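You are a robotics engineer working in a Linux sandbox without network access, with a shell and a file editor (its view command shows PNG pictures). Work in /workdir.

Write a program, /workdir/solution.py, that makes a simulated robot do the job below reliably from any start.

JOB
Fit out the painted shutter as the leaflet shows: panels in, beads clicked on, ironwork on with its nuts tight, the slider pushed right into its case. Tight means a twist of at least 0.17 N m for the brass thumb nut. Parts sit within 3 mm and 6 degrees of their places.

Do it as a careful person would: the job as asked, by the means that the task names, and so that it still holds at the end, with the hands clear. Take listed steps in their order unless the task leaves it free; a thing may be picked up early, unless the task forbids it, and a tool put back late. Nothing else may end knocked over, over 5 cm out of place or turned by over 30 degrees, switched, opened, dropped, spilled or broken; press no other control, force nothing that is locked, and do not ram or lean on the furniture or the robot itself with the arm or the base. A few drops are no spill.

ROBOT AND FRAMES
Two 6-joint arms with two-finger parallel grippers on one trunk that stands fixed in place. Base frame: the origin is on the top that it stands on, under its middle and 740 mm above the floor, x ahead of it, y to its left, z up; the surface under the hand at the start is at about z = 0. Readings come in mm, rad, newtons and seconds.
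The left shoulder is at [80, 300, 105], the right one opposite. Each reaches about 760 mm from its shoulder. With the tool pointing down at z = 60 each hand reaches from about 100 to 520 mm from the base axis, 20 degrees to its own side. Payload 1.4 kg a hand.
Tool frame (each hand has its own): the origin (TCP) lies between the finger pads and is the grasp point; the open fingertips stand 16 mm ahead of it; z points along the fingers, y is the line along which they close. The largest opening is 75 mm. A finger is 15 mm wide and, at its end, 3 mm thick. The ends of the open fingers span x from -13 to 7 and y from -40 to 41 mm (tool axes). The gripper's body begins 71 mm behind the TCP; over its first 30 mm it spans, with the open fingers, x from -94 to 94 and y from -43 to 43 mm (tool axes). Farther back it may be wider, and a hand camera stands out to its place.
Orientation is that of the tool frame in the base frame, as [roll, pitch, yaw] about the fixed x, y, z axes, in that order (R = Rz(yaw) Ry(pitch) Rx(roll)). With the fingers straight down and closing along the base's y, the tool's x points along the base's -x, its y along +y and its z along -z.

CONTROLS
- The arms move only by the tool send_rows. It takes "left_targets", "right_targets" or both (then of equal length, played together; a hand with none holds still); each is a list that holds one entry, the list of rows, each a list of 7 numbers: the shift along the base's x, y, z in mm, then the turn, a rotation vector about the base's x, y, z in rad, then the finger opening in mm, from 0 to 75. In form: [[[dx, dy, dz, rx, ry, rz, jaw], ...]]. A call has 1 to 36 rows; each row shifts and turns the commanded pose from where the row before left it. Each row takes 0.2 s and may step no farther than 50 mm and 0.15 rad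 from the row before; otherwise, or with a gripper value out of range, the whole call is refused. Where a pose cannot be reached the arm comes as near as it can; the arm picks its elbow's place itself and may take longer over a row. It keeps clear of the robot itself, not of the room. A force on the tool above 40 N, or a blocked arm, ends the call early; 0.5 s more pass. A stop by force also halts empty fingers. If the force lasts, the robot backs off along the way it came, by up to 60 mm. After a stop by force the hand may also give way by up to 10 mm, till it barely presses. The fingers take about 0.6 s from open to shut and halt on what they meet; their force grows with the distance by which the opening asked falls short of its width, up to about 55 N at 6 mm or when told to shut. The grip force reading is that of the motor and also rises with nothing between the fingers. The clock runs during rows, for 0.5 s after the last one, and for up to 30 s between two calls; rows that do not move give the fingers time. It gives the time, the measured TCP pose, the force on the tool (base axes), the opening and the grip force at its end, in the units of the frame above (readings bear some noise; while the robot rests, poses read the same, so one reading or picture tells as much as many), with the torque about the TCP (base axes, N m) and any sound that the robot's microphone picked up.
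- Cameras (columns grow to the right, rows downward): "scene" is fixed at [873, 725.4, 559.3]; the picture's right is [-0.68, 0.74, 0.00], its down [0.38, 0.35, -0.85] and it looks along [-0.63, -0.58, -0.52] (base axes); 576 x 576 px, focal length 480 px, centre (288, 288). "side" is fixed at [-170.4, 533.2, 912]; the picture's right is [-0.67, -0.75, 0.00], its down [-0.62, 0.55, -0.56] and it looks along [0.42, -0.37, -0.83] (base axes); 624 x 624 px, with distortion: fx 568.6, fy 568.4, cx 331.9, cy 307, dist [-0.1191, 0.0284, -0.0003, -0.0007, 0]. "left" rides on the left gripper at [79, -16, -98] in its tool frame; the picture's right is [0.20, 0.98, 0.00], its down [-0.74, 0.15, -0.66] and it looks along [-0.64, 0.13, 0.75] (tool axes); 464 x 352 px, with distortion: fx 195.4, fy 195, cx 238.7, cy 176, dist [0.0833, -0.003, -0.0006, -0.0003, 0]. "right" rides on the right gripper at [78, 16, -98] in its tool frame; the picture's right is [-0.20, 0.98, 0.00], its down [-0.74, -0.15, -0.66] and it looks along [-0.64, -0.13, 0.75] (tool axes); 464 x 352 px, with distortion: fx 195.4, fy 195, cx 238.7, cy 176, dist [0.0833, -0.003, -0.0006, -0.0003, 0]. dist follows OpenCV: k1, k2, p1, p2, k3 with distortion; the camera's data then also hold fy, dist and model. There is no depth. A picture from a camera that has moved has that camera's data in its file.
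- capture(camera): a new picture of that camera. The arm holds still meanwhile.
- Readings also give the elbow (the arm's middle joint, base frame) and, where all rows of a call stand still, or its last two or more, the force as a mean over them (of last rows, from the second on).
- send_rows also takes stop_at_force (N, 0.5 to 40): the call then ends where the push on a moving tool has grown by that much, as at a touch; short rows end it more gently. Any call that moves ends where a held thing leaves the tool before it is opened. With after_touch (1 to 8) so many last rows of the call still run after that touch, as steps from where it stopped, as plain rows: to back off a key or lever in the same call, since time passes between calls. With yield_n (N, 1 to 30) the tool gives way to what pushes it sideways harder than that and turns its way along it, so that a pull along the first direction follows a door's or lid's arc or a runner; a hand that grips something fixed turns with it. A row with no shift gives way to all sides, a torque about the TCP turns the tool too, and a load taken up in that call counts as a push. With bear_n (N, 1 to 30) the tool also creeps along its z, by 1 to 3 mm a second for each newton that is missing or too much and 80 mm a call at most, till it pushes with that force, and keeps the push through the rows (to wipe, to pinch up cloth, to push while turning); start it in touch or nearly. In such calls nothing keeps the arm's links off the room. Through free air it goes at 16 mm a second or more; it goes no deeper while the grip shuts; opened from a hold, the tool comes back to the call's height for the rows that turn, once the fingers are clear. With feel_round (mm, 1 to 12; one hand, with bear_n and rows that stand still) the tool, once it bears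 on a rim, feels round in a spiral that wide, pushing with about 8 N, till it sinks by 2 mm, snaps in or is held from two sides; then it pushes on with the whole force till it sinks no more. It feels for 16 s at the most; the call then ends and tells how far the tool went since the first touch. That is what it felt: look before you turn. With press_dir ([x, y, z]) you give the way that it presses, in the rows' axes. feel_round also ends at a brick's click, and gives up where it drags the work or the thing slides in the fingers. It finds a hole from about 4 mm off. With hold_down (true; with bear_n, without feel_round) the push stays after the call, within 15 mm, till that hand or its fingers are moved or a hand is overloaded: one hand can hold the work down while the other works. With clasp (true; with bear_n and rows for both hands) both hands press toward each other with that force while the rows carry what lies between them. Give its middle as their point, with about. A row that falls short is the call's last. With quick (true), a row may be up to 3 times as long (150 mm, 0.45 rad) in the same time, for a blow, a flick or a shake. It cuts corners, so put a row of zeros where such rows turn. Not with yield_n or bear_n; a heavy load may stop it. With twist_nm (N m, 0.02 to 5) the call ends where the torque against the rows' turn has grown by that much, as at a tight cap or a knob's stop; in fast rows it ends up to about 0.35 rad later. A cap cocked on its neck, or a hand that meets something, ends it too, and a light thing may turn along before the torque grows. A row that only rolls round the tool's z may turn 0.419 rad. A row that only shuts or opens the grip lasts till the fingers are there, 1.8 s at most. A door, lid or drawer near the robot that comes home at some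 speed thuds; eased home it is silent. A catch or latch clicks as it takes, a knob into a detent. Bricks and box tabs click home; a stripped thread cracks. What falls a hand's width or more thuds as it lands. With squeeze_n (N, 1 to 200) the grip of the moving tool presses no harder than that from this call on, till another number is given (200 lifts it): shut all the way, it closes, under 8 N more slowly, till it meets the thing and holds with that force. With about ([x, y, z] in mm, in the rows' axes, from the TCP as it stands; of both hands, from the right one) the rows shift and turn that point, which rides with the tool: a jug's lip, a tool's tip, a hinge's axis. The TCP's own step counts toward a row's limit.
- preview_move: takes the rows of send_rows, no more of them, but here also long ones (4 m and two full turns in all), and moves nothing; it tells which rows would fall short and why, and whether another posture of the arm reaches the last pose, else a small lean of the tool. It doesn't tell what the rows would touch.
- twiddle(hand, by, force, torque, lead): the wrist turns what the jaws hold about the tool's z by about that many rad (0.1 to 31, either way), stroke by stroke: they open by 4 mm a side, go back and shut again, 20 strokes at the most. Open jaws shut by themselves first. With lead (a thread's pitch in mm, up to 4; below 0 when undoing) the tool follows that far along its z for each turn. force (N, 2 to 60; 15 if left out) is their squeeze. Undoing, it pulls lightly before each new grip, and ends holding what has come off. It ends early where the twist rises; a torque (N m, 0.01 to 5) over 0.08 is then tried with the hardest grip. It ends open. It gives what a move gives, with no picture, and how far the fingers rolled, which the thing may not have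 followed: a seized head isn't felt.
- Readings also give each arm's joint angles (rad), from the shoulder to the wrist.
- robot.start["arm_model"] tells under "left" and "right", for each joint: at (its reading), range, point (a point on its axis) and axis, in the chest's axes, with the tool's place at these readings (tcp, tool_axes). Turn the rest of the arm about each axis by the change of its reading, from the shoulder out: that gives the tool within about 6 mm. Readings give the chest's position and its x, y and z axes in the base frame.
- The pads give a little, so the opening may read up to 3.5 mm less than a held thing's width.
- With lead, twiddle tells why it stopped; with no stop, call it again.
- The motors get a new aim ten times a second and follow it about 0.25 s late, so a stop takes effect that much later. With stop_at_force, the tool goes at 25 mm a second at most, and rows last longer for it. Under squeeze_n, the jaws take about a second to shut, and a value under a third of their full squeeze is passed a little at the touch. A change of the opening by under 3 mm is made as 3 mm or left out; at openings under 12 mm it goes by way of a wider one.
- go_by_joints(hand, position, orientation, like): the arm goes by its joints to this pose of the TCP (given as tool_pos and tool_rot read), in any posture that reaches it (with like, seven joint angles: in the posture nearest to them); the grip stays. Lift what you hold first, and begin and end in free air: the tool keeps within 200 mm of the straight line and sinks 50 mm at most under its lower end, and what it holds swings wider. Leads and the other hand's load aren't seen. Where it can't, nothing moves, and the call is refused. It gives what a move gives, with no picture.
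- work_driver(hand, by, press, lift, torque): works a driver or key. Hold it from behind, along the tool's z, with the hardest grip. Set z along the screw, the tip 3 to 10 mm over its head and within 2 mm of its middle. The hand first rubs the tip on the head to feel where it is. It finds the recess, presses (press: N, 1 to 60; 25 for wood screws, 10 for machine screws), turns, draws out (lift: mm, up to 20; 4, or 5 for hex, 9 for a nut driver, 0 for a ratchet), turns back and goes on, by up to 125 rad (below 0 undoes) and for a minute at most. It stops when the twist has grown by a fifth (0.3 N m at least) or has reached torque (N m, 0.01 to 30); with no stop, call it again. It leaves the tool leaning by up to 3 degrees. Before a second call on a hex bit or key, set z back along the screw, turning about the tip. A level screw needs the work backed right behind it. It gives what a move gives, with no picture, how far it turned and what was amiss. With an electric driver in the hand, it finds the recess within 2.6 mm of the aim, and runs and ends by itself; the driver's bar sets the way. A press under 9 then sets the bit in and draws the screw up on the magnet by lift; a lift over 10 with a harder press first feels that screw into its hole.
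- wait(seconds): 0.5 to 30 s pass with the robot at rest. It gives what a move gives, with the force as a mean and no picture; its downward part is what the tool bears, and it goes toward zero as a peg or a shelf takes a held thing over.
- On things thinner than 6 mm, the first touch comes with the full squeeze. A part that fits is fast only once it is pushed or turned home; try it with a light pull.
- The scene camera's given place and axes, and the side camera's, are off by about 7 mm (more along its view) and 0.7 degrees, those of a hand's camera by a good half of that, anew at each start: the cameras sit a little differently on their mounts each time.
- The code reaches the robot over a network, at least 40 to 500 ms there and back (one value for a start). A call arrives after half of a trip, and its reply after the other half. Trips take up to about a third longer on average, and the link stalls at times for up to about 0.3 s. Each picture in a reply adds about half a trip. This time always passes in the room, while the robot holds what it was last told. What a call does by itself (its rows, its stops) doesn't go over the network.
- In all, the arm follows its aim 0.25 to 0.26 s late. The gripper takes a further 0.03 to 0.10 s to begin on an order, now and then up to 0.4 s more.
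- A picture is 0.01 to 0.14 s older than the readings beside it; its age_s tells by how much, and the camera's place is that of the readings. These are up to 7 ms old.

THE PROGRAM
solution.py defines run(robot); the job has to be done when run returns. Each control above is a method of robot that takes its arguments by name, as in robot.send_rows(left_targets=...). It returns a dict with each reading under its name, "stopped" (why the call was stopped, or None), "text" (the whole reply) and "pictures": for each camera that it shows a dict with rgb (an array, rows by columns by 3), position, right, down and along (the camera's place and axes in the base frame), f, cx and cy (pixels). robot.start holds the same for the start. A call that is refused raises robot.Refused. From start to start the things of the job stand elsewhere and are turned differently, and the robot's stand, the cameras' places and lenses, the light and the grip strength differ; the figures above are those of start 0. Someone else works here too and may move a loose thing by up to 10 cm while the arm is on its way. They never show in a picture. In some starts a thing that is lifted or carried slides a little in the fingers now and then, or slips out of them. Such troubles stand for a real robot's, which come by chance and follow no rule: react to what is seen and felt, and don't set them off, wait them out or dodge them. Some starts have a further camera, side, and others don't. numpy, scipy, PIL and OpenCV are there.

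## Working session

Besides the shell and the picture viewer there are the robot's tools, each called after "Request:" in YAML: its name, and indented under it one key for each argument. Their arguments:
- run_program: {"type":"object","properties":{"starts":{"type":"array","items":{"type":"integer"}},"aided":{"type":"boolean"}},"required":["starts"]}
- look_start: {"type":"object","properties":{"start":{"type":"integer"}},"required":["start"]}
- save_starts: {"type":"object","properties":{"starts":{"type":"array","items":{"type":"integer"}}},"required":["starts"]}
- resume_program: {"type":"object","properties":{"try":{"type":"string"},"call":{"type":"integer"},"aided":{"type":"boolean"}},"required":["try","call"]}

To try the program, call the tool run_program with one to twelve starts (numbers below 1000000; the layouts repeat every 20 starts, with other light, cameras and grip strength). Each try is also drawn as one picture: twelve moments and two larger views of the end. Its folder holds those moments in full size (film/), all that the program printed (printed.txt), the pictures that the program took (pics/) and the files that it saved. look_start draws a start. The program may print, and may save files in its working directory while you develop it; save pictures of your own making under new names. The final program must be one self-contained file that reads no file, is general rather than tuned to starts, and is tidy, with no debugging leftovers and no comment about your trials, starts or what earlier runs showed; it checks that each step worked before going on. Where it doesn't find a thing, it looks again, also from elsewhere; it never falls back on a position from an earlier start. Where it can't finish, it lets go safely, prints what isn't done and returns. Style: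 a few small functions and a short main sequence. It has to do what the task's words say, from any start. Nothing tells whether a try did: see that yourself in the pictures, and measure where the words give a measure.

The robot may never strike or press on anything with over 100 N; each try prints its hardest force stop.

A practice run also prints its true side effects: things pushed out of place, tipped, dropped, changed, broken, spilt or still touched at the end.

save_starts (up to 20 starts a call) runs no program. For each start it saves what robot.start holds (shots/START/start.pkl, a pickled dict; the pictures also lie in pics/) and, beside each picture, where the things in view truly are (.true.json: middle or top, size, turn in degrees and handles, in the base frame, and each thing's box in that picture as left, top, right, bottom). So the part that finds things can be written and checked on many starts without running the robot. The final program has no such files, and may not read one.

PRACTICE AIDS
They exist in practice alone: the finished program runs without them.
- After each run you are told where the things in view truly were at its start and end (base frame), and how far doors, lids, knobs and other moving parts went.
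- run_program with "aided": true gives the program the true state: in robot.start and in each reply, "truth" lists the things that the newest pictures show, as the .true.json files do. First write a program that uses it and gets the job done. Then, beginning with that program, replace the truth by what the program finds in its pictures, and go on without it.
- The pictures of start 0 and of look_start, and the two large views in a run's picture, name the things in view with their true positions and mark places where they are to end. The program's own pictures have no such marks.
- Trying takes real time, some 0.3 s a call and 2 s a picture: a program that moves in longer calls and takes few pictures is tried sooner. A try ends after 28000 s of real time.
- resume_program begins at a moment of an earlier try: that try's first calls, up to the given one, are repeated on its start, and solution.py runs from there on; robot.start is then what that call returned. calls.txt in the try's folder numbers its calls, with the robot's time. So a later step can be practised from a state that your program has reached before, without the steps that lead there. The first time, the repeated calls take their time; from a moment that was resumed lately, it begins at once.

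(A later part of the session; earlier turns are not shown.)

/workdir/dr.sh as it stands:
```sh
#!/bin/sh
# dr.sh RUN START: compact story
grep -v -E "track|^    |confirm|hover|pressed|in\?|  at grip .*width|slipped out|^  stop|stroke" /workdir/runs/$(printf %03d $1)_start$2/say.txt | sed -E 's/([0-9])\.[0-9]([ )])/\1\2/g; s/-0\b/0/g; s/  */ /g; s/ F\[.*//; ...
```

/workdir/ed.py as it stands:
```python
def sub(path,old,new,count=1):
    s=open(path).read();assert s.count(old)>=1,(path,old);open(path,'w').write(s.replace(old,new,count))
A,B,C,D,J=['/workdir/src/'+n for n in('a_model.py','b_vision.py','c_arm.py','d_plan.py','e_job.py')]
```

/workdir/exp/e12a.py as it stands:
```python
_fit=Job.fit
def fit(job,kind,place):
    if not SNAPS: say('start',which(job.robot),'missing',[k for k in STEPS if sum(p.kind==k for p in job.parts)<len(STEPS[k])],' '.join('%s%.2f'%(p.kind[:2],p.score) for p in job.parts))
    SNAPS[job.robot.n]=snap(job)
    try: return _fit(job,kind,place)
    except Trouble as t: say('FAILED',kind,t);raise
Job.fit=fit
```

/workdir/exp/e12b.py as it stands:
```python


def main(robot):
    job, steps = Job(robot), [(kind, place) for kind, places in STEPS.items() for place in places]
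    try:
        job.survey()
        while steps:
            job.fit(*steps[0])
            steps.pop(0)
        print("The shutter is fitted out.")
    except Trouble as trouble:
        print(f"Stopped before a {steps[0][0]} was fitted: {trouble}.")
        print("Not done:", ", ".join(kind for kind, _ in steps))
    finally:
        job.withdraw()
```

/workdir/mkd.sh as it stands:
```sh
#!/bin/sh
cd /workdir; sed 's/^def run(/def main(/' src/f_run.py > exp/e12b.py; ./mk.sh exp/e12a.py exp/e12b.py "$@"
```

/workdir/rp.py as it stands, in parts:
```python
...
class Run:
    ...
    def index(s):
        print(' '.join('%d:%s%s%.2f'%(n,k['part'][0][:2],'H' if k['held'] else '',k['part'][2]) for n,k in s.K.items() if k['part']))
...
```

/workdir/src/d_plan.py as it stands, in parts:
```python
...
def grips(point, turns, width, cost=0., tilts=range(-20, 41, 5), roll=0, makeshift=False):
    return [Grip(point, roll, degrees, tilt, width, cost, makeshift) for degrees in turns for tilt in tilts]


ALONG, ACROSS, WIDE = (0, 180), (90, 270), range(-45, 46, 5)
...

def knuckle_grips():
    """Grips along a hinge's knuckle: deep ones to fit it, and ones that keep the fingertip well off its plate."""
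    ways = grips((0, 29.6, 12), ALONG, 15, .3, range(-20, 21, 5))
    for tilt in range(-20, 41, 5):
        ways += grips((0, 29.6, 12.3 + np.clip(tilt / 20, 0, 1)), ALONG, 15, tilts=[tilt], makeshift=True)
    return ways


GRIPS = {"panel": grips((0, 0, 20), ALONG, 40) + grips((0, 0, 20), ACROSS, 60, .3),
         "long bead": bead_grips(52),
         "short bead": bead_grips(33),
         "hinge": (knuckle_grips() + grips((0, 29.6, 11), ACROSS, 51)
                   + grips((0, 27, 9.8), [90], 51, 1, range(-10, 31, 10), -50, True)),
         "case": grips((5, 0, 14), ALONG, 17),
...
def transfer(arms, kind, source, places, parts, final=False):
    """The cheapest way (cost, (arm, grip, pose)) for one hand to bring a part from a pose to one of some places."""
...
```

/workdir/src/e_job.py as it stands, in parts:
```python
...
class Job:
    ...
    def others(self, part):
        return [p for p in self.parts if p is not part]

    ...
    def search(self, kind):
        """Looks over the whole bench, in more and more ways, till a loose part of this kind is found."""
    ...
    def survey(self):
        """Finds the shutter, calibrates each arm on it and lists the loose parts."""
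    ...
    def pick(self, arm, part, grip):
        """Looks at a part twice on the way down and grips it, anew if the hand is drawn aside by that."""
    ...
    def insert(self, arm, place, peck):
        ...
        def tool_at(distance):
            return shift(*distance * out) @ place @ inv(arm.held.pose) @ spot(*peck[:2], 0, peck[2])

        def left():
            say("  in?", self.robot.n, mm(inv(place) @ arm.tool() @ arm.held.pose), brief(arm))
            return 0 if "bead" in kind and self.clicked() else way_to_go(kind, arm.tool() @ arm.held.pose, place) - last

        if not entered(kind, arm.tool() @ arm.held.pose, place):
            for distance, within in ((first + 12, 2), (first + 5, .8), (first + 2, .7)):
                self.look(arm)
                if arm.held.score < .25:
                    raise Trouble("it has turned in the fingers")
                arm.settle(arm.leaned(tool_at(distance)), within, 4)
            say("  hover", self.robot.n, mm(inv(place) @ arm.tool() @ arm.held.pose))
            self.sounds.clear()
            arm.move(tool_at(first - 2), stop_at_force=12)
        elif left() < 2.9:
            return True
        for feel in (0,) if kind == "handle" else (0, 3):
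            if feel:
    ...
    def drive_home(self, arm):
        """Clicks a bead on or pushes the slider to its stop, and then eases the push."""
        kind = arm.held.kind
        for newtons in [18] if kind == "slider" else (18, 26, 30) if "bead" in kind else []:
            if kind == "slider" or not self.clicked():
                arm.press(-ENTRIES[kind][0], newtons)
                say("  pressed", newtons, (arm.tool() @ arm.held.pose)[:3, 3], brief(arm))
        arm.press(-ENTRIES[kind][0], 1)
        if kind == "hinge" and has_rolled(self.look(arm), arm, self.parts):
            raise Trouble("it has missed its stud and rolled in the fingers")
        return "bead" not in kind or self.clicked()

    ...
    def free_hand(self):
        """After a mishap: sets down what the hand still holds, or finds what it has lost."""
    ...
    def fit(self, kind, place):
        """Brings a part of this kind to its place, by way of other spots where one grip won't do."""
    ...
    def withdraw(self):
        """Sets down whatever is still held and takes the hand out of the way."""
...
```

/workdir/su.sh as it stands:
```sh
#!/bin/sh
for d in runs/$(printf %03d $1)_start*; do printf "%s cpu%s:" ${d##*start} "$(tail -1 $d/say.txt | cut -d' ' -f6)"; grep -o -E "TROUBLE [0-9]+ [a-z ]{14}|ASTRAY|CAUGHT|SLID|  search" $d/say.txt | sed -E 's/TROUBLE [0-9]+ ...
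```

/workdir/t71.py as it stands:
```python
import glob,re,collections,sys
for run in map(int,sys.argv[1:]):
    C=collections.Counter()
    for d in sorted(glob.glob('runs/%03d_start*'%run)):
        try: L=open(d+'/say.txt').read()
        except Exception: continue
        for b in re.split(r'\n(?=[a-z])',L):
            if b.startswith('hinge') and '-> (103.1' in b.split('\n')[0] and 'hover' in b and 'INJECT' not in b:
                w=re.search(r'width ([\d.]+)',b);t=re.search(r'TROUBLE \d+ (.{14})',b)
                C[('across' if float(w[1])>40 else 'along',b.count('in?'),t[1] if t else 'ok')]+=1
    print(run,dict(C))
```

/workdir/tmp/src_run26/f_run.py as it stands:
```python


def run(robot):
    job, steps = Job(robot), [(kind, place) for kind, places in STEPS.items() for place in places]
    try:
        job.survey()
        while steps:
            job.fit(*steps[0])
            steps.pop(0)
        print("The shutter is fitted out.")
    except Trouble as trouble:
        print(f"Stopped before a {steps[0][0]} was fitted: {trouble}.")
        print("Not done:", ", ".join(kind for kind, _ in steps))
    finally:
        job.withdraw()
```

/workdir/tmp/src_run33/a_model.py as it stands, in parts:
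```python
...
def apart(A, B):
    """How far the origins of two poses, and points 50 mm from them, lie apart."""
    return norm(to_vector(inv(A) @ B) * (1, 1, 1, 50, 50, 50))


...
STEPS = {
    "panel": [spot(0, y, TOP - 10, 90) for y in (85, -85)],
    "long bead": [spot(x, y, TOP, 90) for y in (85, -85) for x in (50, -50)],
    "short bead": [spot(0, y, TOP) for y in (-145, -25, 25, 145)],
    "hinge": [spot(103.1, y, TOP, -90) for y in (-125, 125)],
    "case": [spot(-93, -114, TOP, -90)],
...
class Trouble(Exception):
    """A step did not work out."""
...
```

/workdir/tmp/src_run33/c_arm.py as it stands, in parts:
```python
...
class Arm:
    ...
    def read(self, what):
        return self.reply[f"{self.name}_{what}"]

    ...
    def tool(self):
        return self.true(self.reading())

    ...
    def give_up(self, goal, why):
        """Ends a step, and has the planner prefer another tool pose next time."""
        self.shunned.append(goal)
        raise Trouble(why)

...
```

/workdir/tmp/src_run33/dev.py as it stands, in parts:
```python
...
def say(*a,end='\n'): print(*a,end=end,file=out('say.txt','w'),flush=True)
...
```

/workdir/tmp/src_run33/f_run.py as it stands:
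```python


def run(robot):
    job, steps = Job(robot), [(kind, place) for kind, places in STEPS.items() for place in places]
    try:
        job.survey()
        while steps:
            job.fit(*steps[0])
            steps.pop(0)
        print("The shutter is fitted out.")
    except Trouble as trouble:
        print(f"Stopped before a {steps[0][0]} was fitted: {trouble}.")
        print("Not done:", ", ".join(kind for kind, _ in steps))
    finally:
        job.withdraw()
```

Request:
run_program:
  starts: [17,203,207,117,212,217]
  aided: true

```text
start 17: the program ran to its end; ended at 400 s after 286 calls; force stops 0; side effects: none; picture: runs/035_start17/film.png
truly, at the start (base frame, mm): orange shutter panel middle [221.0, 202.0, 20.0], turned -170.0 degrees; orange shutter panel middle [370.0, 241.0, 17.0], turned -113.0 degrees; black shutter hinge middle [511.0, 201.0, 17.0], turned 68.0 degrees; black shutter hinge middle [481.0, 85.0, 17.0], turned 68.0 degrees; black bow handle middle [512.0, -130.0, 31.0], turned -90.0 degrees; black tower bolt case middle [512.0, -339.0, 18.0], turned -90.0 degrees; tower bolt slider middle [512.0, -552.0, 26.0], turned -90.0 degrees; long teal bead strip middle [302.0, -540.0, 16.0], turned -90.0 degrees; long teal bead strip middle [350.0, -540.0, 16.0], turned -90.0 degrees; long teal bead strip middle [398.0, -540.0, 16.0], turned -90.0 degrees; long teal bead strip middle [446.0, -540.0, 16.0], turned -90.0 degrees; short teal bead strip middle [140.0, -69.0, 12.0], turned -81.0 degrees; short teal bead strip middle [207.0, 7.0, 16.0], turned -100.0 degrees; short teal bead strip middle [361.0, 55.0, 16.0], turned -90.0 degrees; short teal bead strip middle [361.0, 8.0, 16.0],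 turned -90.0 degrees; brass thumb nut middle [238.0, -663.0, 19.0], turned -151.0 degrees
truly, at the end (base frame, mm): orange shutter panel middle [221.0, 202.0, 20.0], turned -170.0 degrees; orange shutter panel middle [370.0, 241.0, 17.0], turned -113.0 degrees; black shutter hinge middle [424.0, -109.0, 57.0], turned -92.0 degrees; black shutter hinge middle [430.0, -360.0, 45.0], turned -90.0 degrees; black bow handle middle [512.0, -130.0, 31.0], turned -90.0 degrees; black tower bolt case middle [512.0, -339.0, 18.0], turned -90.0 degrees; tower bolt slider middle [512.0, -552.0, 26.0], turned -90.0 degrees; long teal bead strip middle [302.0, -540.0, 16.0], turned -90.0 degrees; long teal bead strip middle [350.0, -540.0, 16.0], turned -90.0 degrees; long teal bead strip middle [398.0, -540.0, 16.0], turned -90.0 degrees; long teal bead strip middle [446.0, -540.0, 16.0], turned -90.0 degrees; short teal bead strip middle [140.0, -68.0, 12.0], turned -81.0 degrees; short teal bead strip middle [207.0, 7.0, 16.0], turned -100.0 degrees; short teal bead strip middle [361.0, 55.0, 16.0], turned -90.0 degrees; short teal bead strip middle [361.0, 8.0, 16.0], turned -90.0 degrees; brass thumb nut middle [238.0, -663.0, 19.0], turned -151.0 degrees

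start 203: the program ran to its end; ended at 431 s after 317 calls; force stops 0; side effects: none; picture: runs/035_start203/film.png
truly, at the start (base frame, mm): orange shutter panel middle [241.0, 449.0, 20.0], turned -7.0 degrees; orange shutter panel middle [361.0, 497.0, 20.0], turned -90.0 degrees; black shutter hinge middle [522.0, 512.0, 17.0], turned 76.0 degrees; black shutter hinge middle [482.0, 402.0, 17.0], turned -90.0 degrees; black bow handle middle [512.0, 220.0, 31.0], turned -90.0 degrees; black tower bolt case middle [506.0, -73.0, 18.0], turned -85.0 degrees; tower bolt slider middle [510.0, -262.0, 26.0], turned -87.0 degrees; long teal bead strip middle [302.0, -190.0, 16.0], turned -90.0 degrees; long teal bead strip middle [350.0, -190.0, 16.0], turned -90.0 degrees; long teal bead strip middle [398.0, -190.0, 16.0], turned -90.0 degrees; long teal bead strip middle [446.0, -190.0, 16.0], turned -90.0 degrees; short teal bead strip middle [156.0, 298.0, 12.0], turned -29.0 degrees; short teal bead strip middle [239.0, 358.0, 16.0], turned -90.0 degrees; short teal bead strip middle [437.0, 560.0, 16.0], turned 14.0 degrees; short teal bead strip middle [361.0, 358.0, 16.0], turned -90.0 degrees; brass thumb nut middle [219.0, -271.0, 19.0], turned -87.0 degrees
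truly, at the end (base frame, mm): orange shutter panel middle [241.0, 449.0, 20.0], turned -7.0 degrees; orange shutter panel middle [361.0, 497.0, 20.0], turned -90.0 degrees; black shutter hinge middle [463.0, 278.0, 37.0], turned -90.0 degrees; black shutter hinge middle [430.0, -10.0, 45.0], turned -90.0 degrees; black bow handle middle [512.0, 220.0, 31.0], turned -90.0 degrees; black tower bolt case middle [506.0, -73.0, 18.0], turned -85.0 degrees; tower bolt slider middle [510.0, -262.0, 26.0], turned -87.0 degrees; long teal bead strip middle [302.0, -190.0, 16.0], turned -90.0 degrees; long teal bead strip middle [350.0, -190.0, 16.0], turned -90.0 degrees; long teal bead strip middle [398.0, -190.0, 16.0], turned -90.0 degrees; long teal bead strip middle [446.0, -190.0, 16.0], turned -90.0 degrees; short teal bead strip middle [156.0, 298.0, 12.0], turned -29.0 degrees; short teal bead strip middle [239.0, 358.0, 16.0], turned -90.0 degrees; short teal bead strip middle [437.0, 560.0, 16.0], turned 14.0 degrees; short teal bead strip middle [361.0, 358.0, 16.0], turned -90.0 degrees; brass thumb nut middle [219.0, -271.0, 19.0], turned -87.0 degrees

start 207: the program ran to its end; ended at 953 s after 712 calls; force stops 0; side effects: none; picture: runs/035_start207/film.png
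truly, at the start (base frame, mm): orange shutter panel middle [208.0, 423.0, 20.0], turned 74.0 degrees; orange shutter panel middle [366.0, 539.0, 11.0], turned 154.0 degrees; black shutter hinge middle [492.0, 421.0, 17.0], turned 175.0 degrees; black shutter hinge middle [482.0, 302.0, 17.0], turned -90.0 degrees; black bow handle middle [512.0, 120.0, 31.0], turned -90.0 degrees; black tower bolt case middle [512.0, -89.0, 18.0], turned -90.0 degrees; tower bolt slider middle [512.0, -302.0, 26.0], turned -90.0 degrees; long teal bead strip middle [302.0, -290.0, 16.0], turned -90.0 degrees; long teal bead strip middle [350.0, -290.0, 16.0], turned -90.0 degrees; long teal bead strip middle [398.0, -290.0, 16.0], turned -90.0 degrees; long teal bead strip middle [446.0, -290.0, 16.0], turned -90.0 degrees; short teal bead strip middle [239.0, 305.0, 16.0], turned -90.0 degrees; short teal bead strip middle [239.0, 258.0, 16.0], turned -90.0 degrees; short teal bead strip middle [361.0, 305.0, 16.0], turned -90.0 degrees; short teal bead strip middle [361.0, 367.0, 16.0], turned -100.0 degrees; brass thumb nut middle [253.0, -367.0, 19.0], turned 82.0 degrees
truly, at the end (base frame, mm): orange shutter panel middle [208.0, 423.0, 20.0], turned 74.0 degrees; orange shutter panel middle [366.0, 539.0, 11.0], turned 154.0 degrees; black shutter hinge middle [430.0, 140.0, 45.0], turned -90.0 degrees; black shutter hinge middle [430.0, -110.0, 45.0], turned -90.0 degrees; black bow handle middle [512.0, 120.0, 31.0], turned -90.0 degrees; black tower bolt case middle [512.0, -89.0, 18.0], turned -90.0 degrees; tower bolt slider middle [512.0, -302.0, 26.0], turned -90.0 degrees; long teal bead strip middle [302.0, -290.0, 16.0], turned -90.0 degrees; long teal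 bead strip middle [350.0, -290.0, 16.0], turned -90.0 degrees; long teal bead strip middle [398.0, -290.0, 16.0], turned -90.0 degrees; long teal bead strip middle [446.0, -290.0, 16.0], turned -90.0 degrees; short teal bead strip middle [239.0, 305.0, 16.0], turned -90.0 degrees; short teal bead strip middle [239.0, 258.0, 16.0], turned -90.0 degrees; short teal bead strip middle [361.0, 305.0, 16.0], turned -90.0 degrees; short teal bead strip middle [361.0, 367.0, 16.0], turned -100.0 degrees; brass thumb nut middle [253.0, -367.0, 19.0], turned 82.0 degrees

start 117: the program ran to its end; ended at 262 s after 165 calls; force stops 0; side effects: none; picture: runs/035_start117/film.png
truly, at the start (base frame, mm): orange shutter panel middle [221.0, 202.0, 20.0], turned -170.0 degrees; orange shutter panel middle [370.0, 241.0, 17.0], turned -113.0 degrees; black shutter hinge middle [511.0, 201.0, 17.0], turned 68.0 degrees; black shutter hinge middle [481.0, 85.0, 17.0], turned 68.0 degrees; black bow handle middle [512.0, -130.0, 31.0], turned -90.0 degrees; black tower bolt case middle [512.0, -339.0, 18.0], turned -90.0 degrees; tower bolt slider middle [512.0, -552.0, 26.0], turned -90.0 degrees; long teal bead strip middle [302.0, -540.0, 16.0], turned -90.0 degrees; long teal bead strip middle [350.0, -540.0, 16.0], turned -90.0 degrees; long teal bead strip middle [398.0, -540.0, 16.0], turned -90.0 degrees; long teal bead strip middle [446.0, -540.0, 16.0], turned -90.0 degrees; short teal bead strip middle [140.0, -69.0, 12.0], turned -81.0 degrees; short teal bead strip middle [207.0, 7.0, 16.0], turned -100.0 degrees; short teal bead strip middle [361.0, 55.0, 16.0], turned -90.0 degrees; short teal bead strip middle [361.0, 8.0, 16.0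], turned -90.0 degrees; brass thumb nut middle [238.0, -663.0, 19.0], turned -151.0 degrees
truly, at the end (base frame, mm): orange shutter panel middle [221.0, 202.0, 20.0], turned -170.0 degrees; orange shutter panel middle [370.0, 241.0, 17.0], turned -113.0 degrees; black shutter hinge middle [430.0, -110.0, 45.0], turned -90.0 degrees; black shutter hinge middle [430.0, -360.0, 45.0], turned -90.0 degrees; black bow handle middle [512.0, -130.0, 31.0], turned -90.0 degrees; black tower bolt case middle [512.0, -339.0, 18.0], turned -90.0 degrees; tower bolt slider middle [512.0, -553.0, 26.0], turned -90.0 degrees; long teal bead strip middle [302.0, -540.0, 16.0], turned -90.0 degrees; long teal bead strip middle [350.0, -540.0, 16.0], turned -90.0 degrees; long teal bead strip middle [398.0, -540.0, 16.0], turned -90.0 degrees; long teal bead strip middle [446.0, -540.0, 16.0], turned -90.0 degrees; short teal bead strip middle [140.0, -69.0, 12.0], turned -81.0 degrees; short teal bead strip middle [207.0, 7.0, 16.0], turned -99.0 degrees; short teal bead strip middle [361.0, 55.0, 16.0], turned -90.0 degrees; short teal bead strip middle [361.0, 8.0, 16.0], turned -90.0 degrees; brass thumb nut middle [238.0, -663.0, 19.0], turned -150.0 degrees

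start 212: the program ran to its end; ended at 1027 s after 757 calls; force stops 0; side effects: sh hinge0 is still touched; picture: runs/035_start212/film.png
truly, at the start (base frame, mm): orange shutter panel middle [209.0, 361.0, 20.0], turned -10.0 degrees; orange shutter panel middle [351.0, 386.0, 20.0], turned -89.0 degrees; black shutter hinge middle [508.0, 380.0, 17.0], turned -77.0 degrees; black shutter hinge middle [500.0, 225.0, 17.0], turned 75.0 degrees; black bow handle middle [512.0, 70.0, 31.0], turned -90.0 degrees; black tower bolt case middle [512.0, -139.0, 18.0], turned -90.0 degrees; tower bolt slider middle [511.0, -318.0, 26.0], turned -103.0 degrees; long teal bead strip middle [302.0, -340.0, 16.0], turned -90.0 degrees; long teal bead strip middle [350.0, -340.0, 16.0], turned -90.0 degrees; long teal bead strip middle [398.0, -340.0, 16.0], turned -90.0 degrees; long teal bead strip middle [446.0, -340.0, 16.0], turned -90.0 degrees; short teal bead strip middle [239.0, 255.0, 16.0], turned -90.0 degrees; short teal bead strip middle [110.0, 129.0, 7.0], turned 81.0 degrees; short teal bead strip middle [399.0, 276.0, 16.0], turned -19.0 degrees; short teal bead strip middle [361.0, 208.0, 16.0], turned -90.0 degrees; brass thumb nut middle [227.0, -448.0, 19.0], turned 141.0 degrees
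truly, at the end (base frame, mm): orange shutter panel middle [209.0, 361.0, 20.0], turned -10.0 degrees; orange shutter panel middle [351.0, 386.0, 20.0], turned -89.0 degrees; black shutter hinge middle [430.0, 89.0, 74.0], turned -91.0 degrees; black shutter hinge middle [431.0, -160.0, 45.0], turned -90.0 degrees; black bow handle middle [512.0, 70.0, 31.0], turned -90.0 degrees; black tower bolt case middle [512.0, -139.0, 18.0], turned -90.0 degrees; tower bolt slider middle [511.0, -318.0, 26.0], turned -103.0 degrees; long teal bead strip middle [302.0, -340.0, 16.0], turned -90.0 degrees; long teal bead strip middle [350.0, -340.0, 16.0], turned -90.0 degrees; long teal bead strip middle [398.0, -340.0, 16.0], turned -90.0 degrees; long teal bead strip middle [446.0, -340.0, 16.0], turned -90.0 degrees; short teal bead strip middle [239.0, 255.0, 16.0], turned -90.0 degrees; short teal bead strip middle [110.0, 129.0, 7.0], turned 81.0 degrees; short teal bead strip middle [399.0, 276.0, 16.0], turned -19.0 degrees; short teal bead strip middle [361.0, 208.0, 16.0], turned -90.0 degrees; brass thumb nut middle [227.0, -448.0, 19.0], turned 141.0 degrees
OVERTIME

start 217: the program ran to its end; ended at 905 s after 463 calls; force stops 0; side effects: none; picture: runs/035_start217/film.png
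truly, at the start (base frame, mm): orange shutter panel middle [221.0, 202.0, 20.0], turned -170.0 degrees; orange shutter panel middle [370.0, 241.0, 17.0], turned -113.0 degrees; black shutter hinge middle [511.0, 201.0, 17.0], turned 68.0 degrees; black shutter hinge middle [481.0, 85.0, 17.0], turned 68.0 degrees; black bow handle middle [512.0, -130.0, 31.0], turned -90.0 degrees; black tower bolt case middle [512.0, -339.0, 18.0], turned -90.0 degrees; tower bolt slider middle [512.0, -552.0, 26.0], turned -90.0 degrees; long teal bead strip middle [302.0, -540.0, 16.0], turned -90.0 degrees; long teal bead strip middle [350.0, -540.0, 16.0], turned -90.0 degrees; long teal bead strip middle [398.0, -540.0, 16.0], turned -90.0 degrees; long teal bead strip middle [446.0, -540.0, 16.0], turned -90.0 degrees; short teal bead strip middle [140.0, -69.0, 12.0], turned -81.0 degrees; short teal bead strip middle [207.0, 7.0, 16.0], turned -100.0 degrees; short teal bead strip middle [361.0, 55.0, 16.0], turned -90.0 degrees; short teal bead strip middle [361.0, 8.0, 16.0], turned -90.0 degrees; brass thumb nut middle [238.0, -663.0, 19.0], turned -151.0 degrees
truly, at the end (base frame, mm): orange shutter panel middle [221.0, 202.0, 20.0], turned -170.0 degrees; orange shutter panel middle [370.0, 241.0, 17.0], turned -113.0 degrees; black shutter hinge middle [430.0, -109.0, 45.0], turned -90.0 degrees; black shutter hinge middle [371.0, -477.0, 25.0], turned -93.0 degrees; black bow handle middle [512.0, -130.0, 31.0], turned -90.0 degrees; black tower bolt case middle [512.0, -339.0, 18.0], turned -90.0 degrees; tower bolt slider middle [512.0, -553.0, 26.0], turned -90.0 degrees; long teal bead strip middle [298.0, -541.0, 16.0], turned -87.0 degrees; long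 teal bead strip middle [344.0, -542.0, 16.0], turned -88.0 degrees; long teal bead strip middle [413.0, -544.0, 16.0], turned -103.0 degrees; long teal bead strip middle [450.0, -541.0, 16.0], turned -95.0 degrees; short teal bead strip middle [140.0, -69.0, 12.0], turned -81.0 degrees; short teal bead strip middle [207.0, 7.0, 16.0], turned -100.0 degrees; short teal bead strip middle [361.0, 55.0, 16.0], turned -90.0 degrees; short teal bead strip middle [361.0, 8.0, 16.0], turned -90.0 degrees; brass thumb nut middle [238.0, -663.0, 19.0], turned -151.0 degrees
```

```bash
cd /workdir && python t71.py 35; ./su.sh 35; for s in 17 203 117 217; do echo "== $s"; W=110 ./dr.sh 35 $s | grep -v -E "mistrust|^ down|rolled\? " | tail -n +4 | tail -14; done
```

```text
35 {('across', 1, 'ok'): 21, ('along', 1, 'ok'): 14, ('along', 1, 'it has missed '): 3}
117 cpu98:
17 cpu102: 1 SLID; 1 it lies otherw;
203 cpu89: 1 SLID; 1 it has turned ;
207 cpu101: 2 SLID;
212 cpu137: 2 SLID; 3 it has missed ; 2 it has turned ; 1 it lies otherw;
217 cpu315: 1 search; 1 SLID; 3 it slipped out;
== 17
 SLID (-1 0 0 0 0 0) 0.57 0.73
hinge 103 right tilt 15 cost 0 (-89 320 9 0 0 0) -> (103 125 36 0 0 -90)
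 TROUBLE 105 it lies otherwise than it seemed
 locate 0.79 113 hinge 3 (-65 301 9 0 0 -1)
hinge 114 right tilt 15 cost 0 (-65 301 9 0 0 -1) -> (103 125 36 0 0 -90)
 ok 143 0.89
off
hinge 159 right tilt -5 cost 0 (-89 -279 9 0 0 -90) -> (103 -125 36 0 0 -90)
 ok 190 0.70
off
hinge 208 right tilt 5 cost 0 (-90 -280 9 0 0 -89) -> (103 -125 36 0 0 -90)
 ok 237 0.85
off
calls 248 previews 38 cpu 102 waited 415 wall 654 sim 399 MB 171
== 203
hinge 98 left tilt 0 cost 0 (179 282 8 0 0 90) -> (103 125 36 0 0 -90)
 ok 131 0.76
off
hinge 150 right tilt 20 cost 3 (-90 -280 9 0 0 -89) -> (103 -125 36 0 0 -90)
 ok 181 0.72
off
hinge 200 right tilt 25 cost 0 (-90 -279 9 0 0 -89) -> (103 -125 36 0 0 -90)
 SLID (0 0 0 0 1 0) 0.48 0.84
 ok 229 0.81
off
hinge 247 left tilt 10 cost 0 (179 280 9 0 0 -180) -> (103 125 36 0 0 -90)
 ok 273 0.72
off
calls 285 previews 32 cpu 89 waited 511 wall 709 sim 431 MB 170
== 117
hinge 31 left tilt 5 cost 3 (155 320 8 0 0 68) -> (-90 320 9 0 0 45)
hinge 49 right tilt 5 cost 0 (-89 320 9 0 0 45) -> (103 -125 36 0 0 -90)
 ok 82 0.84
hinge 83 left tilt 0 cost 3 (185 435 9 0 0 67) -> (-90 320 9 0 0 0)
hinge 103 right tilt 15 cost 0 (-89 320 9 0 0 0) -> (103 125 36 0 0 -90)
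 ok 130 0.87
off
calls 143 previews 22 cpu 98 waited 226 wall 461 sim 261 MB 170
== 217
 ok 148 0.87
off
hinge 166 right tilt 15 cost 0 (-89 -279 9 0 0 -90) -> (103 -125 36 0 0 -90)
 ok 196 0.70
off
hinge 213 right tilt 5 cost 0 (-89 -279 9 0 0 -90) -> (103 -125 36 0 0 -90)
 locate 0.81 229 hinge 3 (31 -241 21 -18 17 -86)
hinge 229 right tilt 25 cost 4 (31 -241 21 -18 17 -86) -> (103 -125 36 0 0 -90)
 locate 0.31 250 hinge 3 (44 -251 9 -6 4 -94)
 search 288 hinge -65 0.52 (161 -124 36 0 0 117)
 locate 0.27 294 hinge 3 (56 -211 48 1 -114 130)
FAILED hinge it was not found
T it was not found
calls 385 previews 78 cpu 315 waited 742 wall 1217 sim 904 MB 170
```

```bash
cd /workdir && for s in 17 203 117; do echo "== $s"; tail -9 runs/035_start$s/say.txt | cut -c1-150; done; echo == 217; sed -n '/^hinge 213/,$p' runs/035_start217/say.txt | grep -v mistrust | cut -c1-200; echo == 212;  W=110 ./dr.sh 35 212 | grep -v -E "mistrust|^ down|^off" | tail -n +4 | grep -B2 TROUBLE
```

```text
== 17
    track 0.90 0.90 (-0.8 0.4 0.1 -0.4 1.3 0.1)
  rolled? 0.90 0.90 0.73 0.35 0.16 0.08 0.05 0.06 0.07 (102.6 -124.7 38.4 0.1 0.4 -89.8)
  result 237 0.85 1.00 (-0.0 -0.1 0.5 -0.0 -0.1 0.2)
off
  confirm 239 0.88 (-0.2 0.4 -0.2 -0.1 0.0 0.0) 0.00
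  confirm 241 0.89 (0.3 -0.7 0.7 -0.1 -0.1 -0.0) 0.00
  at grip (0.6 0.0 0.7 0.2 -0.2 0.0) width 49.5 (0.3 0.1 0.9 0.1 -0.2 0.0)
T it slipped out of the fingers
calls 248 previews 38 cpu 102 waited 415 wall 654 sim 399.8 MB 171
== 203
    track 0.80 0.80 (-0.4 -0.4 0.2 -0.0 -0.7 0.2)
  rolled? 0.82 0.82 0.26 0.26 0.23 0.22 0.21 0.17 0.17 (103.0 125.2 36.8 0.1 0.6 -89.8)
  result 273 0.72 1.00 (0.1 -0.6 -0.1 0.1 0.3 0.5)
off
  confirm 275 0.89 (0.4 1.3 0.4 -0.0 0.0 -0.1) 0.00
  confirm 277 0.90 (0.2 -0.5 0.7 -0.1 0.1 0.1) 0.00
  at grip (-0.4 -0.4 -0.8 0.2 -0.0 0.1) width 49.3 (-0.6 0.3 -0.4 -0.0 -0.0 0.1)
T it slipped out of the fingers
calls 285 previews 32 cpu 89 waited 511 wall 709 sim 431.2 MB 170
== 117
    track 0.86 0.86 (-0.1 0.5 0.1 -0.0 0.1 0.0)
  rolled? 0.86 0.68 0.68 0.19 0.12 0.09 0.07 0.06 0.05 (103.3 124.8 38.1 -0.7 0.6 -89.8)
  result 130 0.87 1.00 (0.3 0.6 0.8 -0.1 -0.1 0.2)
off
  confirm 132 0.85 (0.1 -0.1 0.3 -0.0 -0.0 0.1) 0.00
  confirm 134 0.85 (-0.3 -0.0 0.6 -0.1 -0.0 -0.1) 0.00
  at grip (-0.2 -0.5 -0.2 0.0 0.1 0.1) width 49.1 (-0.2 -0.6 -0.1 0.1 -0.1 0.1)
T it slipped out of the fingers
calls 143 previews 22 cpu 98 waited 226 wall 461 sim 261.7 MB 170
== 217
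hinge 213 right tilt 5 cost 0.0 (-89.9 -279.8 9.0 -0.0 -0.0 -90.1) -> (103.1 -125.0 36.7 0.0 0.0 -90.0)
  confirm 215 0.91 (0.0 0.3 0.5 0.0 -0.0 0.2) 0.00
  confirm 217 0.82 (0.1 -0.0 0.1 -0.1 -0.0 -0.0) 0.00
  at grip (-0.1 0.2 -0.3 -0.0 -0.0 0.0) width 49.2 (-0.3 -0.2 -0.2 0.2 0.0 0.1)
  TROUBLE 222 it slipped out of the fingers F[-3.1  0.7 -0.4] w0.0 row 7: the held thing left the tool
  locate 0.81 229 hinge 3 0.15 0.08 0.10 0.06 0.12 0.32 0.24 0.01 0.00 0.05 0.28 0.80 0.80 0.80 0.80 0.80 0.80 0.80 0.81 0.80 0.80 0.80 (31.2 -241.2 21.1 -18.0 17.1 -86.2)
hinge 229 right tilt 25 cost 4.8 (31.2 -241.2 21.1 -18.0 17.1 -86.2) -> (103.1 -125.0 36.7 0.0 0.0 -90.0)
  confirm 231 0.87 (-0.5 -0.5 0.6 -0.5 0.5 0.1) 0.00
  confirm 233 0.84 (0.1 0.0 -0.1 -0.0 -0.2 -0.0) 0.00
  at grip (2.6 -0.6 -0.6 0.1 0.7 0.4) width 49.2 (2.3 -6.7 -1.0 1.7 0.8 0.0)
  TROUBLE 243 it slipped out of the fingers F[2.  0.4 0. ] w0.0 row 4: the held thing left the tool
  locate 0.31 250 hinge 3 0.16 0.06 0.09 0.08 0.12 0.20 0.07 0.01 0.00 0.00 0.29 0.33 0.34 0.00 0.32 0.24 0.17 0.34 0.29 0.28 0.00 0.26 (44.8 -251.8 9.4 -6.8 4.0 -94.0)
  search 288 hinge -65 0.52 (161.4 -124.0 36.7 -0.0 0.0 117.3)
  locate 0.27 294 hinge 3 0.03 0.05 0.04 0.05 0.09 0.08 0.03 0.03 0.18 0.23 0.14 0.22 0.27 0.00 0.00 0.18 0.00 0.22 0.20 0.08 0.00 0.17 (56.2 -211.6 48.2 1.4 -114.2 130.8)
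FAILED hinge it was not found
T it was not found
calls 385 previews 78 cpu 315 waited 742 wall 1217 sim 904.6 MB 170
== 212
hinge 31 left tilt 0 cost 3 (173 260 8 0 0 74) -> (-215 80 0 0 0 0)
 TROUBLE 33 it lies otherwise than it seemed
--
hinge 259 left tilt -5 cost 0 (179 279 9 0 0 89) -> (103 125 36 0 0 -90)
 rolled? 0.26 0.29 0.60 0.58 0.59 0.59 0.50 0.53 0.39 (101 124 42 -13 12 -89)
 TROUBLE 283 it has missed its stud and rolled in the fingers
--
hinge 301 left tilt -5 cost 0 (183 279 8 0 0 88) -> (103 125 36 0 0 -90)
 rolled? 0.25 0.18 0.21 0.54 0.61 0.65 0.63 0.38 0.38 (102 122 48 -17 12 -90)
 TROUBLE 330 it has missed its stud and rolled in the fingers
 locate 0.85 347 hinge 3 (182 280 8 0 0 88)
hinge 347 left tilt 20 cost 0 (182 280 8 0 0 88) -> (103 125 36 0 0 -90)
 TROUBLE 358 it has turned in the fingers
 locate 0.84 374 hinge 3 (176 280 8 0 0 89)
hinge 374 left tilt 20 cost 0 (176 280 8 0 0 89) -> (103 125 36 0 0 -90)
 TROUBLE 386 it has turned in the fingers
--
hinge 637 left tilt -5 cost 0 (179 280 9 0 0 90) -> (103 125 36 0 0 -90)
 rolled? 0.29 0.41 0.57 0.59 0.62 0.63 0.36 0.29 0.34 (102 121 47 -18 11 -90)
 TROUBLE 662 it has missed its stud and rolled in the fingers
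```

```bash
cd /workdir && sed -n '/^hinge 347/,/TROUBLE 386/p' runs/035_start212/say.txt | cut -c1-150; grep -B7 "has turned" runs/035_start203/say.txt | cut -c1-150; grep -c "slipped out" runs/028_start217/say.txt runs/034_start217/say.txt;  grep -B5 -m1 "slipped out" runs/035_start217/say.txt | cut -c1-150; python rp.py 35 212 358,386 2>&1 | tail -2
```

```text
hinge 347 left tilt 20 cost 0.7 (182.7 280.4 8.3 0.3 0.1 88.9) -> (103.1 125.0 36.7 0.0 0.0 -90.0)
  confirm 349 0.74 (-0.7 0.8 0.1 -0.1 -0.1 -0.3) 0.00
  confirm 351 0.74 (0.9 -0.2 -0.2 -0.1 -0.0 0.3) 0.00
  at grip (0.1 1.0 -0.2 -0.0 -0.0 -0.2) width 15.0 (0.0 -0.3 -0.1 -0.0 0.0 -0.4)
    track 0.20 0.20 (-0.5 -0.1 0.2 0.2 0.2 0.2)
  TROUBLE 358 it has turned in the fingers F[-1.   0.3 -2.4] w14.7 
    track 0.18 0.18 (0.2 -0.2 -0.3 0.4 0.3 0.0)
  set down 364 (-0.7 3.4 1.0 0.4 -0.0 -0.1) F[-1.1  0.9 -0.1] w15.0 row 1: FORCE
  locate 0.84 374 hinge 3 0.84 0.84 (176.9 280.8 8.6 0.4 0.1 89.7)
hinge 374 left tilt 20 cost 0.7 (176.9 280.8 8.6 0.4 0.1 89.7) -> (103.1 125.0 36.7 0.0 0.0 -90.0)
  confirm 376 0.71 (-0.4 0.5 -0.1 -0.0 -0.0 -0.2) 0.00
  confirm 378 0.74 (0.9 -0.2 -0.2 -0.1 -0.0 0.2) 0.00
  at grip (-0.0 0.2 0.1 0.2 0.0 -0.2) width 15.0 (-0.8 -0.6 0.3 0.4 0.1 -0.0)
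    track 0.19 0.19 (-0.2 -0.3 -0.1 0.2 0.2 0.4)
  TROUBLE 386 it has turned in the fingers F[ 1.3 -0.5 -2.6] w14.7 
  result 68 0.85 1.00 (0.2 0.7 0.5 -0.2 0.2 -0.2)
hinge 68 left tilt 20 cost 1.7 (195.6 396.2 9.0 -0.0 -0.0 73.6) -> (103.1 125.0 36.7 0.0 0.0 -90.0)
  confirm 70 0.78 (1.0 0.1 -0.3 -0.1 -0.0 2.2) 0.00
  mistrust 0.46 0.42 0.40 [-0.1 -0.8 -0.5]
  confirm 72 0.75 (0.4 0.7 -0.3 -0.0 -0.1 0.1) 0.00
  at grip (0.1 0.7 0.0 -0.1 -0.0 -0.2) width 15.0 (-0.3 -0.1 -0.1 -0.0 -0.2 -0.3)
    track 0.24 0.24 (-0.2 -0.3 -0.1 -0.5 0.0 0.7)
  TROUBLE 80 it has turned in the fingers F[ 2.   0.1 -2.1] w14.6 
runs/028_start217/say.txt:0
runs/034_start217/say.txt:0
start 3 missing [] sl0.94 lo0.92 ca0.87 lo0.91 lo0.90 lo0.89 ha0.81 pa0.85 hi0.86 sh0.87 sh0.87 pa0.78 nu0.90 nu0.90 sh0.84 nu0.88 nu0.88 nu0.87 sh0.8
hinge 34 left tilt 5 cost 3.3 (155.1 321.0 8.9 0.1 0.0 68.4) -> (-90.0 320.0 9.0 0.0 0.0 45.0)
  confirm 36 0.80 (0.9 0.2 -0.5 0.1 0.1 -0.1) 0.00
  confirm 38 0.83 (1.3 0.3 -0.4 -0.0 0.0 0.3) 0.00
  at grip (0.0 -0.3 1.0 0.1 -0.0 0.3) width 15.0 (-0.0 -0.0 0.9 -0.0 -0.2 0.3)
  TROUBLE 43 it slipped out of the fingers F[ 0.   0.  -1.7] w0.0 row 2: the held thing left the tool
```

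View /workdir/v/a.png

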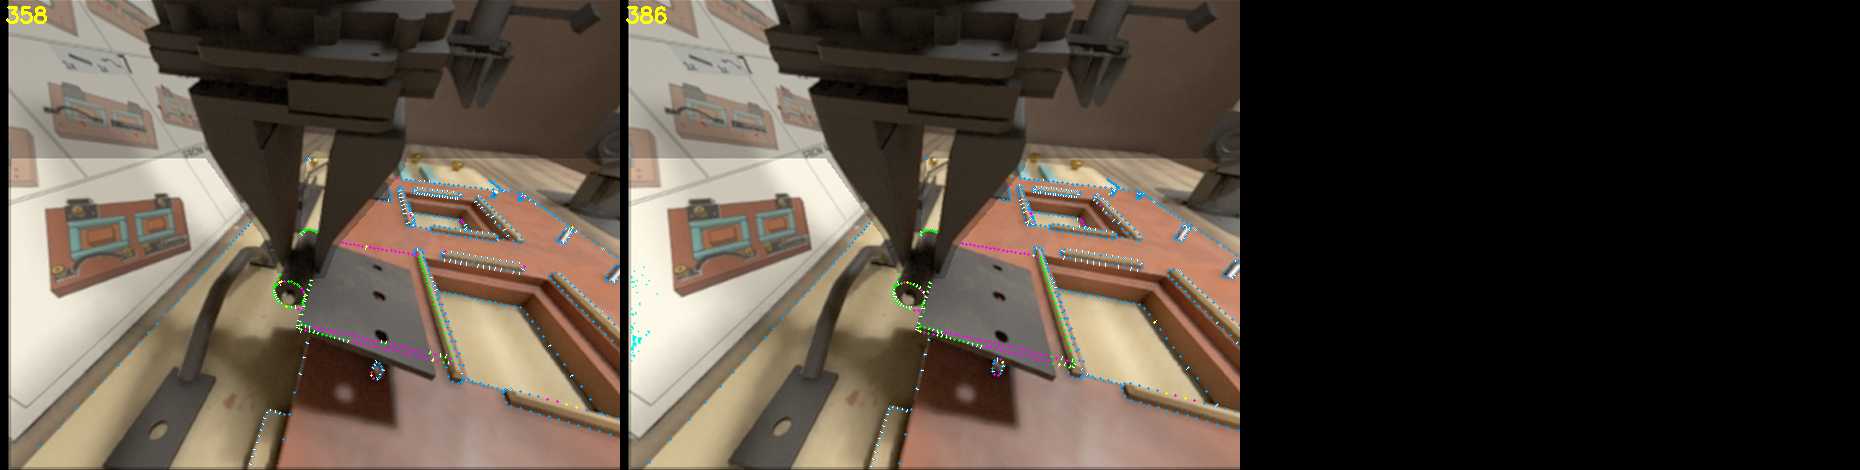

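```bash
cd /workdir && cat > t72.py <<'E'
import glob,re,collections,sys
C=collections.defaultdict(collections.Counter);S=collections.defaultdict(collections.Counter)
for run in map(int,sys.argv[1:]):
    for d in sorted(glob.glob('runs/%03d_start*'%run)):
        try: L=open(d+'/say.txt').read()
        except Exception: continue
        for b in re.split(r'\n(?=[a-z])',L):
            m=re.match(r'([a-z ]+) \d+ (\w+) tilt (-?\d+)',b)
            w=re.search(r'width ([\d.]+)',b)
            if m and w and 'INJECT' not in b:
                k=m[1]
                if k=='hinge': k+=' across' if float(w[1])>40 else ' along %s'%('<=0' if int(m[3])<=0 else '<=15' if int(m[3])<=15 else '>15')
                C[k]['n']+=1;s=int(d.split('start')[1]);S[s]['n']+=1
                for t in('slipped','has turned','missed its','SLID'):
                    if t in b:C[k][t]+=1;S[s][t+('H' if 'hinge' in k else '')]+=1
for k in sorted(C):print(k,dict(C[k]))
print(' | '.join('%d: %d %d+%dH'%(s,S[s]['n'],S[s]['slipped'],S[s]['slippedH']) for s in sorted(S) if S[s]['slipped']+S[s]['slippedH']))
print('none:',' '.join('%d:%d'%(s,S[s]['n']) for s in sorted(S) if not S[s]['slipped']+S[s]['slippedH']))
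E
python t72.py 12 13 16 23 25 28 34 35
```

```text
case {'n': 24, 'SLID': 12}
handle {'n': 25, 'SLID': 4}
hinge across {'n': 48, 'slipped': 3, 'SLID': 6}
hinge along <=0 {'n': 70, 'SLID': 7, 'missed its': 12, 'slipped': 1}
hinge along <=15 {'n': 37, 'SLID': 4, 'has turned': 1, 'slipped': 1}
hinge along >15 {'n': 21, 'has turned': 4, 'SLID': 1}
long bead {'n': 114, 'SLID': 27, 'slipped': 3}
nut {'n': 174, 'SLID': 5, 'slipped': 6}
panel {'n': 53, 'SLID': 4}
short bead {'n': 145, 'SLID': 7, 'slipped': 3}
slider {'n': 20, 'has turned': 1, 'SLID': 1}
17: 14 0+1H | 38: 37 2+1H | 40: 24 1+0H | 57: 27 1+0H | 58: 24 1+0H | 75: 42 5+0H | 82: 25 1+0H | 119: 25 1+0H | 217: 16 0+3H
none: 4:9 9:2 11:9 14:23 37:46 41:29 44:23 46:22 47:23 48:25 49:22 52:22 59:27 83:24 93:23 94:22 96:24 103:14 107:13 117:23 201:2 202:5 203:13 205:1 206:1 207:18 210:1 212:22 214:1 216:4 219:2 223:2
```

```bash
cd /workdir && cat > tmp/p.py <<'E'
from ed import *
import re
s=open(D).read()
a=s.index('def knuckle_grips');b=s.index('GRIPS = {')
s=s[:a]+s[b:]
open(D,'w').write(s)
sub(D,'''(knuckle_grips() + grips((0, 29.6, 11), ACROSS, 51)
''','''(grips((0, 29.6, 11), ACROSS, 51) + grips((0, 30.2, 10.8), ALONG, 15, .8, range(-15, 16, 5), 10)
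                   + grips((0, 30.3, 11.5), ALONG, 15, 2, range(20, 41, 5), 10)
''')
sub(J,'''                    raise Trouble("it has turned in the fingers")''','''                    arm.give_up(tool_at(0), "it has turned in the fingers")''')
sub(J,'''            raise Trouble("it has missed its stud and rolled in the fingers")''','''            arm.give_up(arm.tool(), "it has missed its stud and rolled in the fingers")''')
E
PYTHONPATH=. python tmp/p.py; cat > exp/e19.py <<'E'
def main(R):
    global WALL
    WALL=900;job=Job(R);job.survey();every=GRIPS['hinge']=[g for g in GRIPS['hinge'] if g.width<40 or g.makeshift]
    try:
        for place in STEPS['hinge']: job.fit('hinge',place)
        for k in range(10):
            place=STEPS['hinge'][1-k//2%2]
            part=min([p for p in job.parts if p.kind=='hinge'],key=lambda p:apart(p.pose,place));part.fitted=False;part.studied=True
            GRIPS['hinge']=every
            for a in job.arms:a.shunned=[]
            arm,grip,_=transfer(job.arms,'hinge',part.pose,[place],job.others(part),True)[1]
            say('off')
            try: job.pick(arm,part,grip);job.free_hand()
            except Trouble as t: say('T',t);job.free_hand()
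            GRIPS['hinge']=[g for g in every if g.makeshift or (g.tilt>15)==k%2]
            job.fit('hinge',place)
    except Trouble as t: say('T',t)
    job.withdraw()
E
./mkd.sh exp/e19.py
```

```text
(no output)
```

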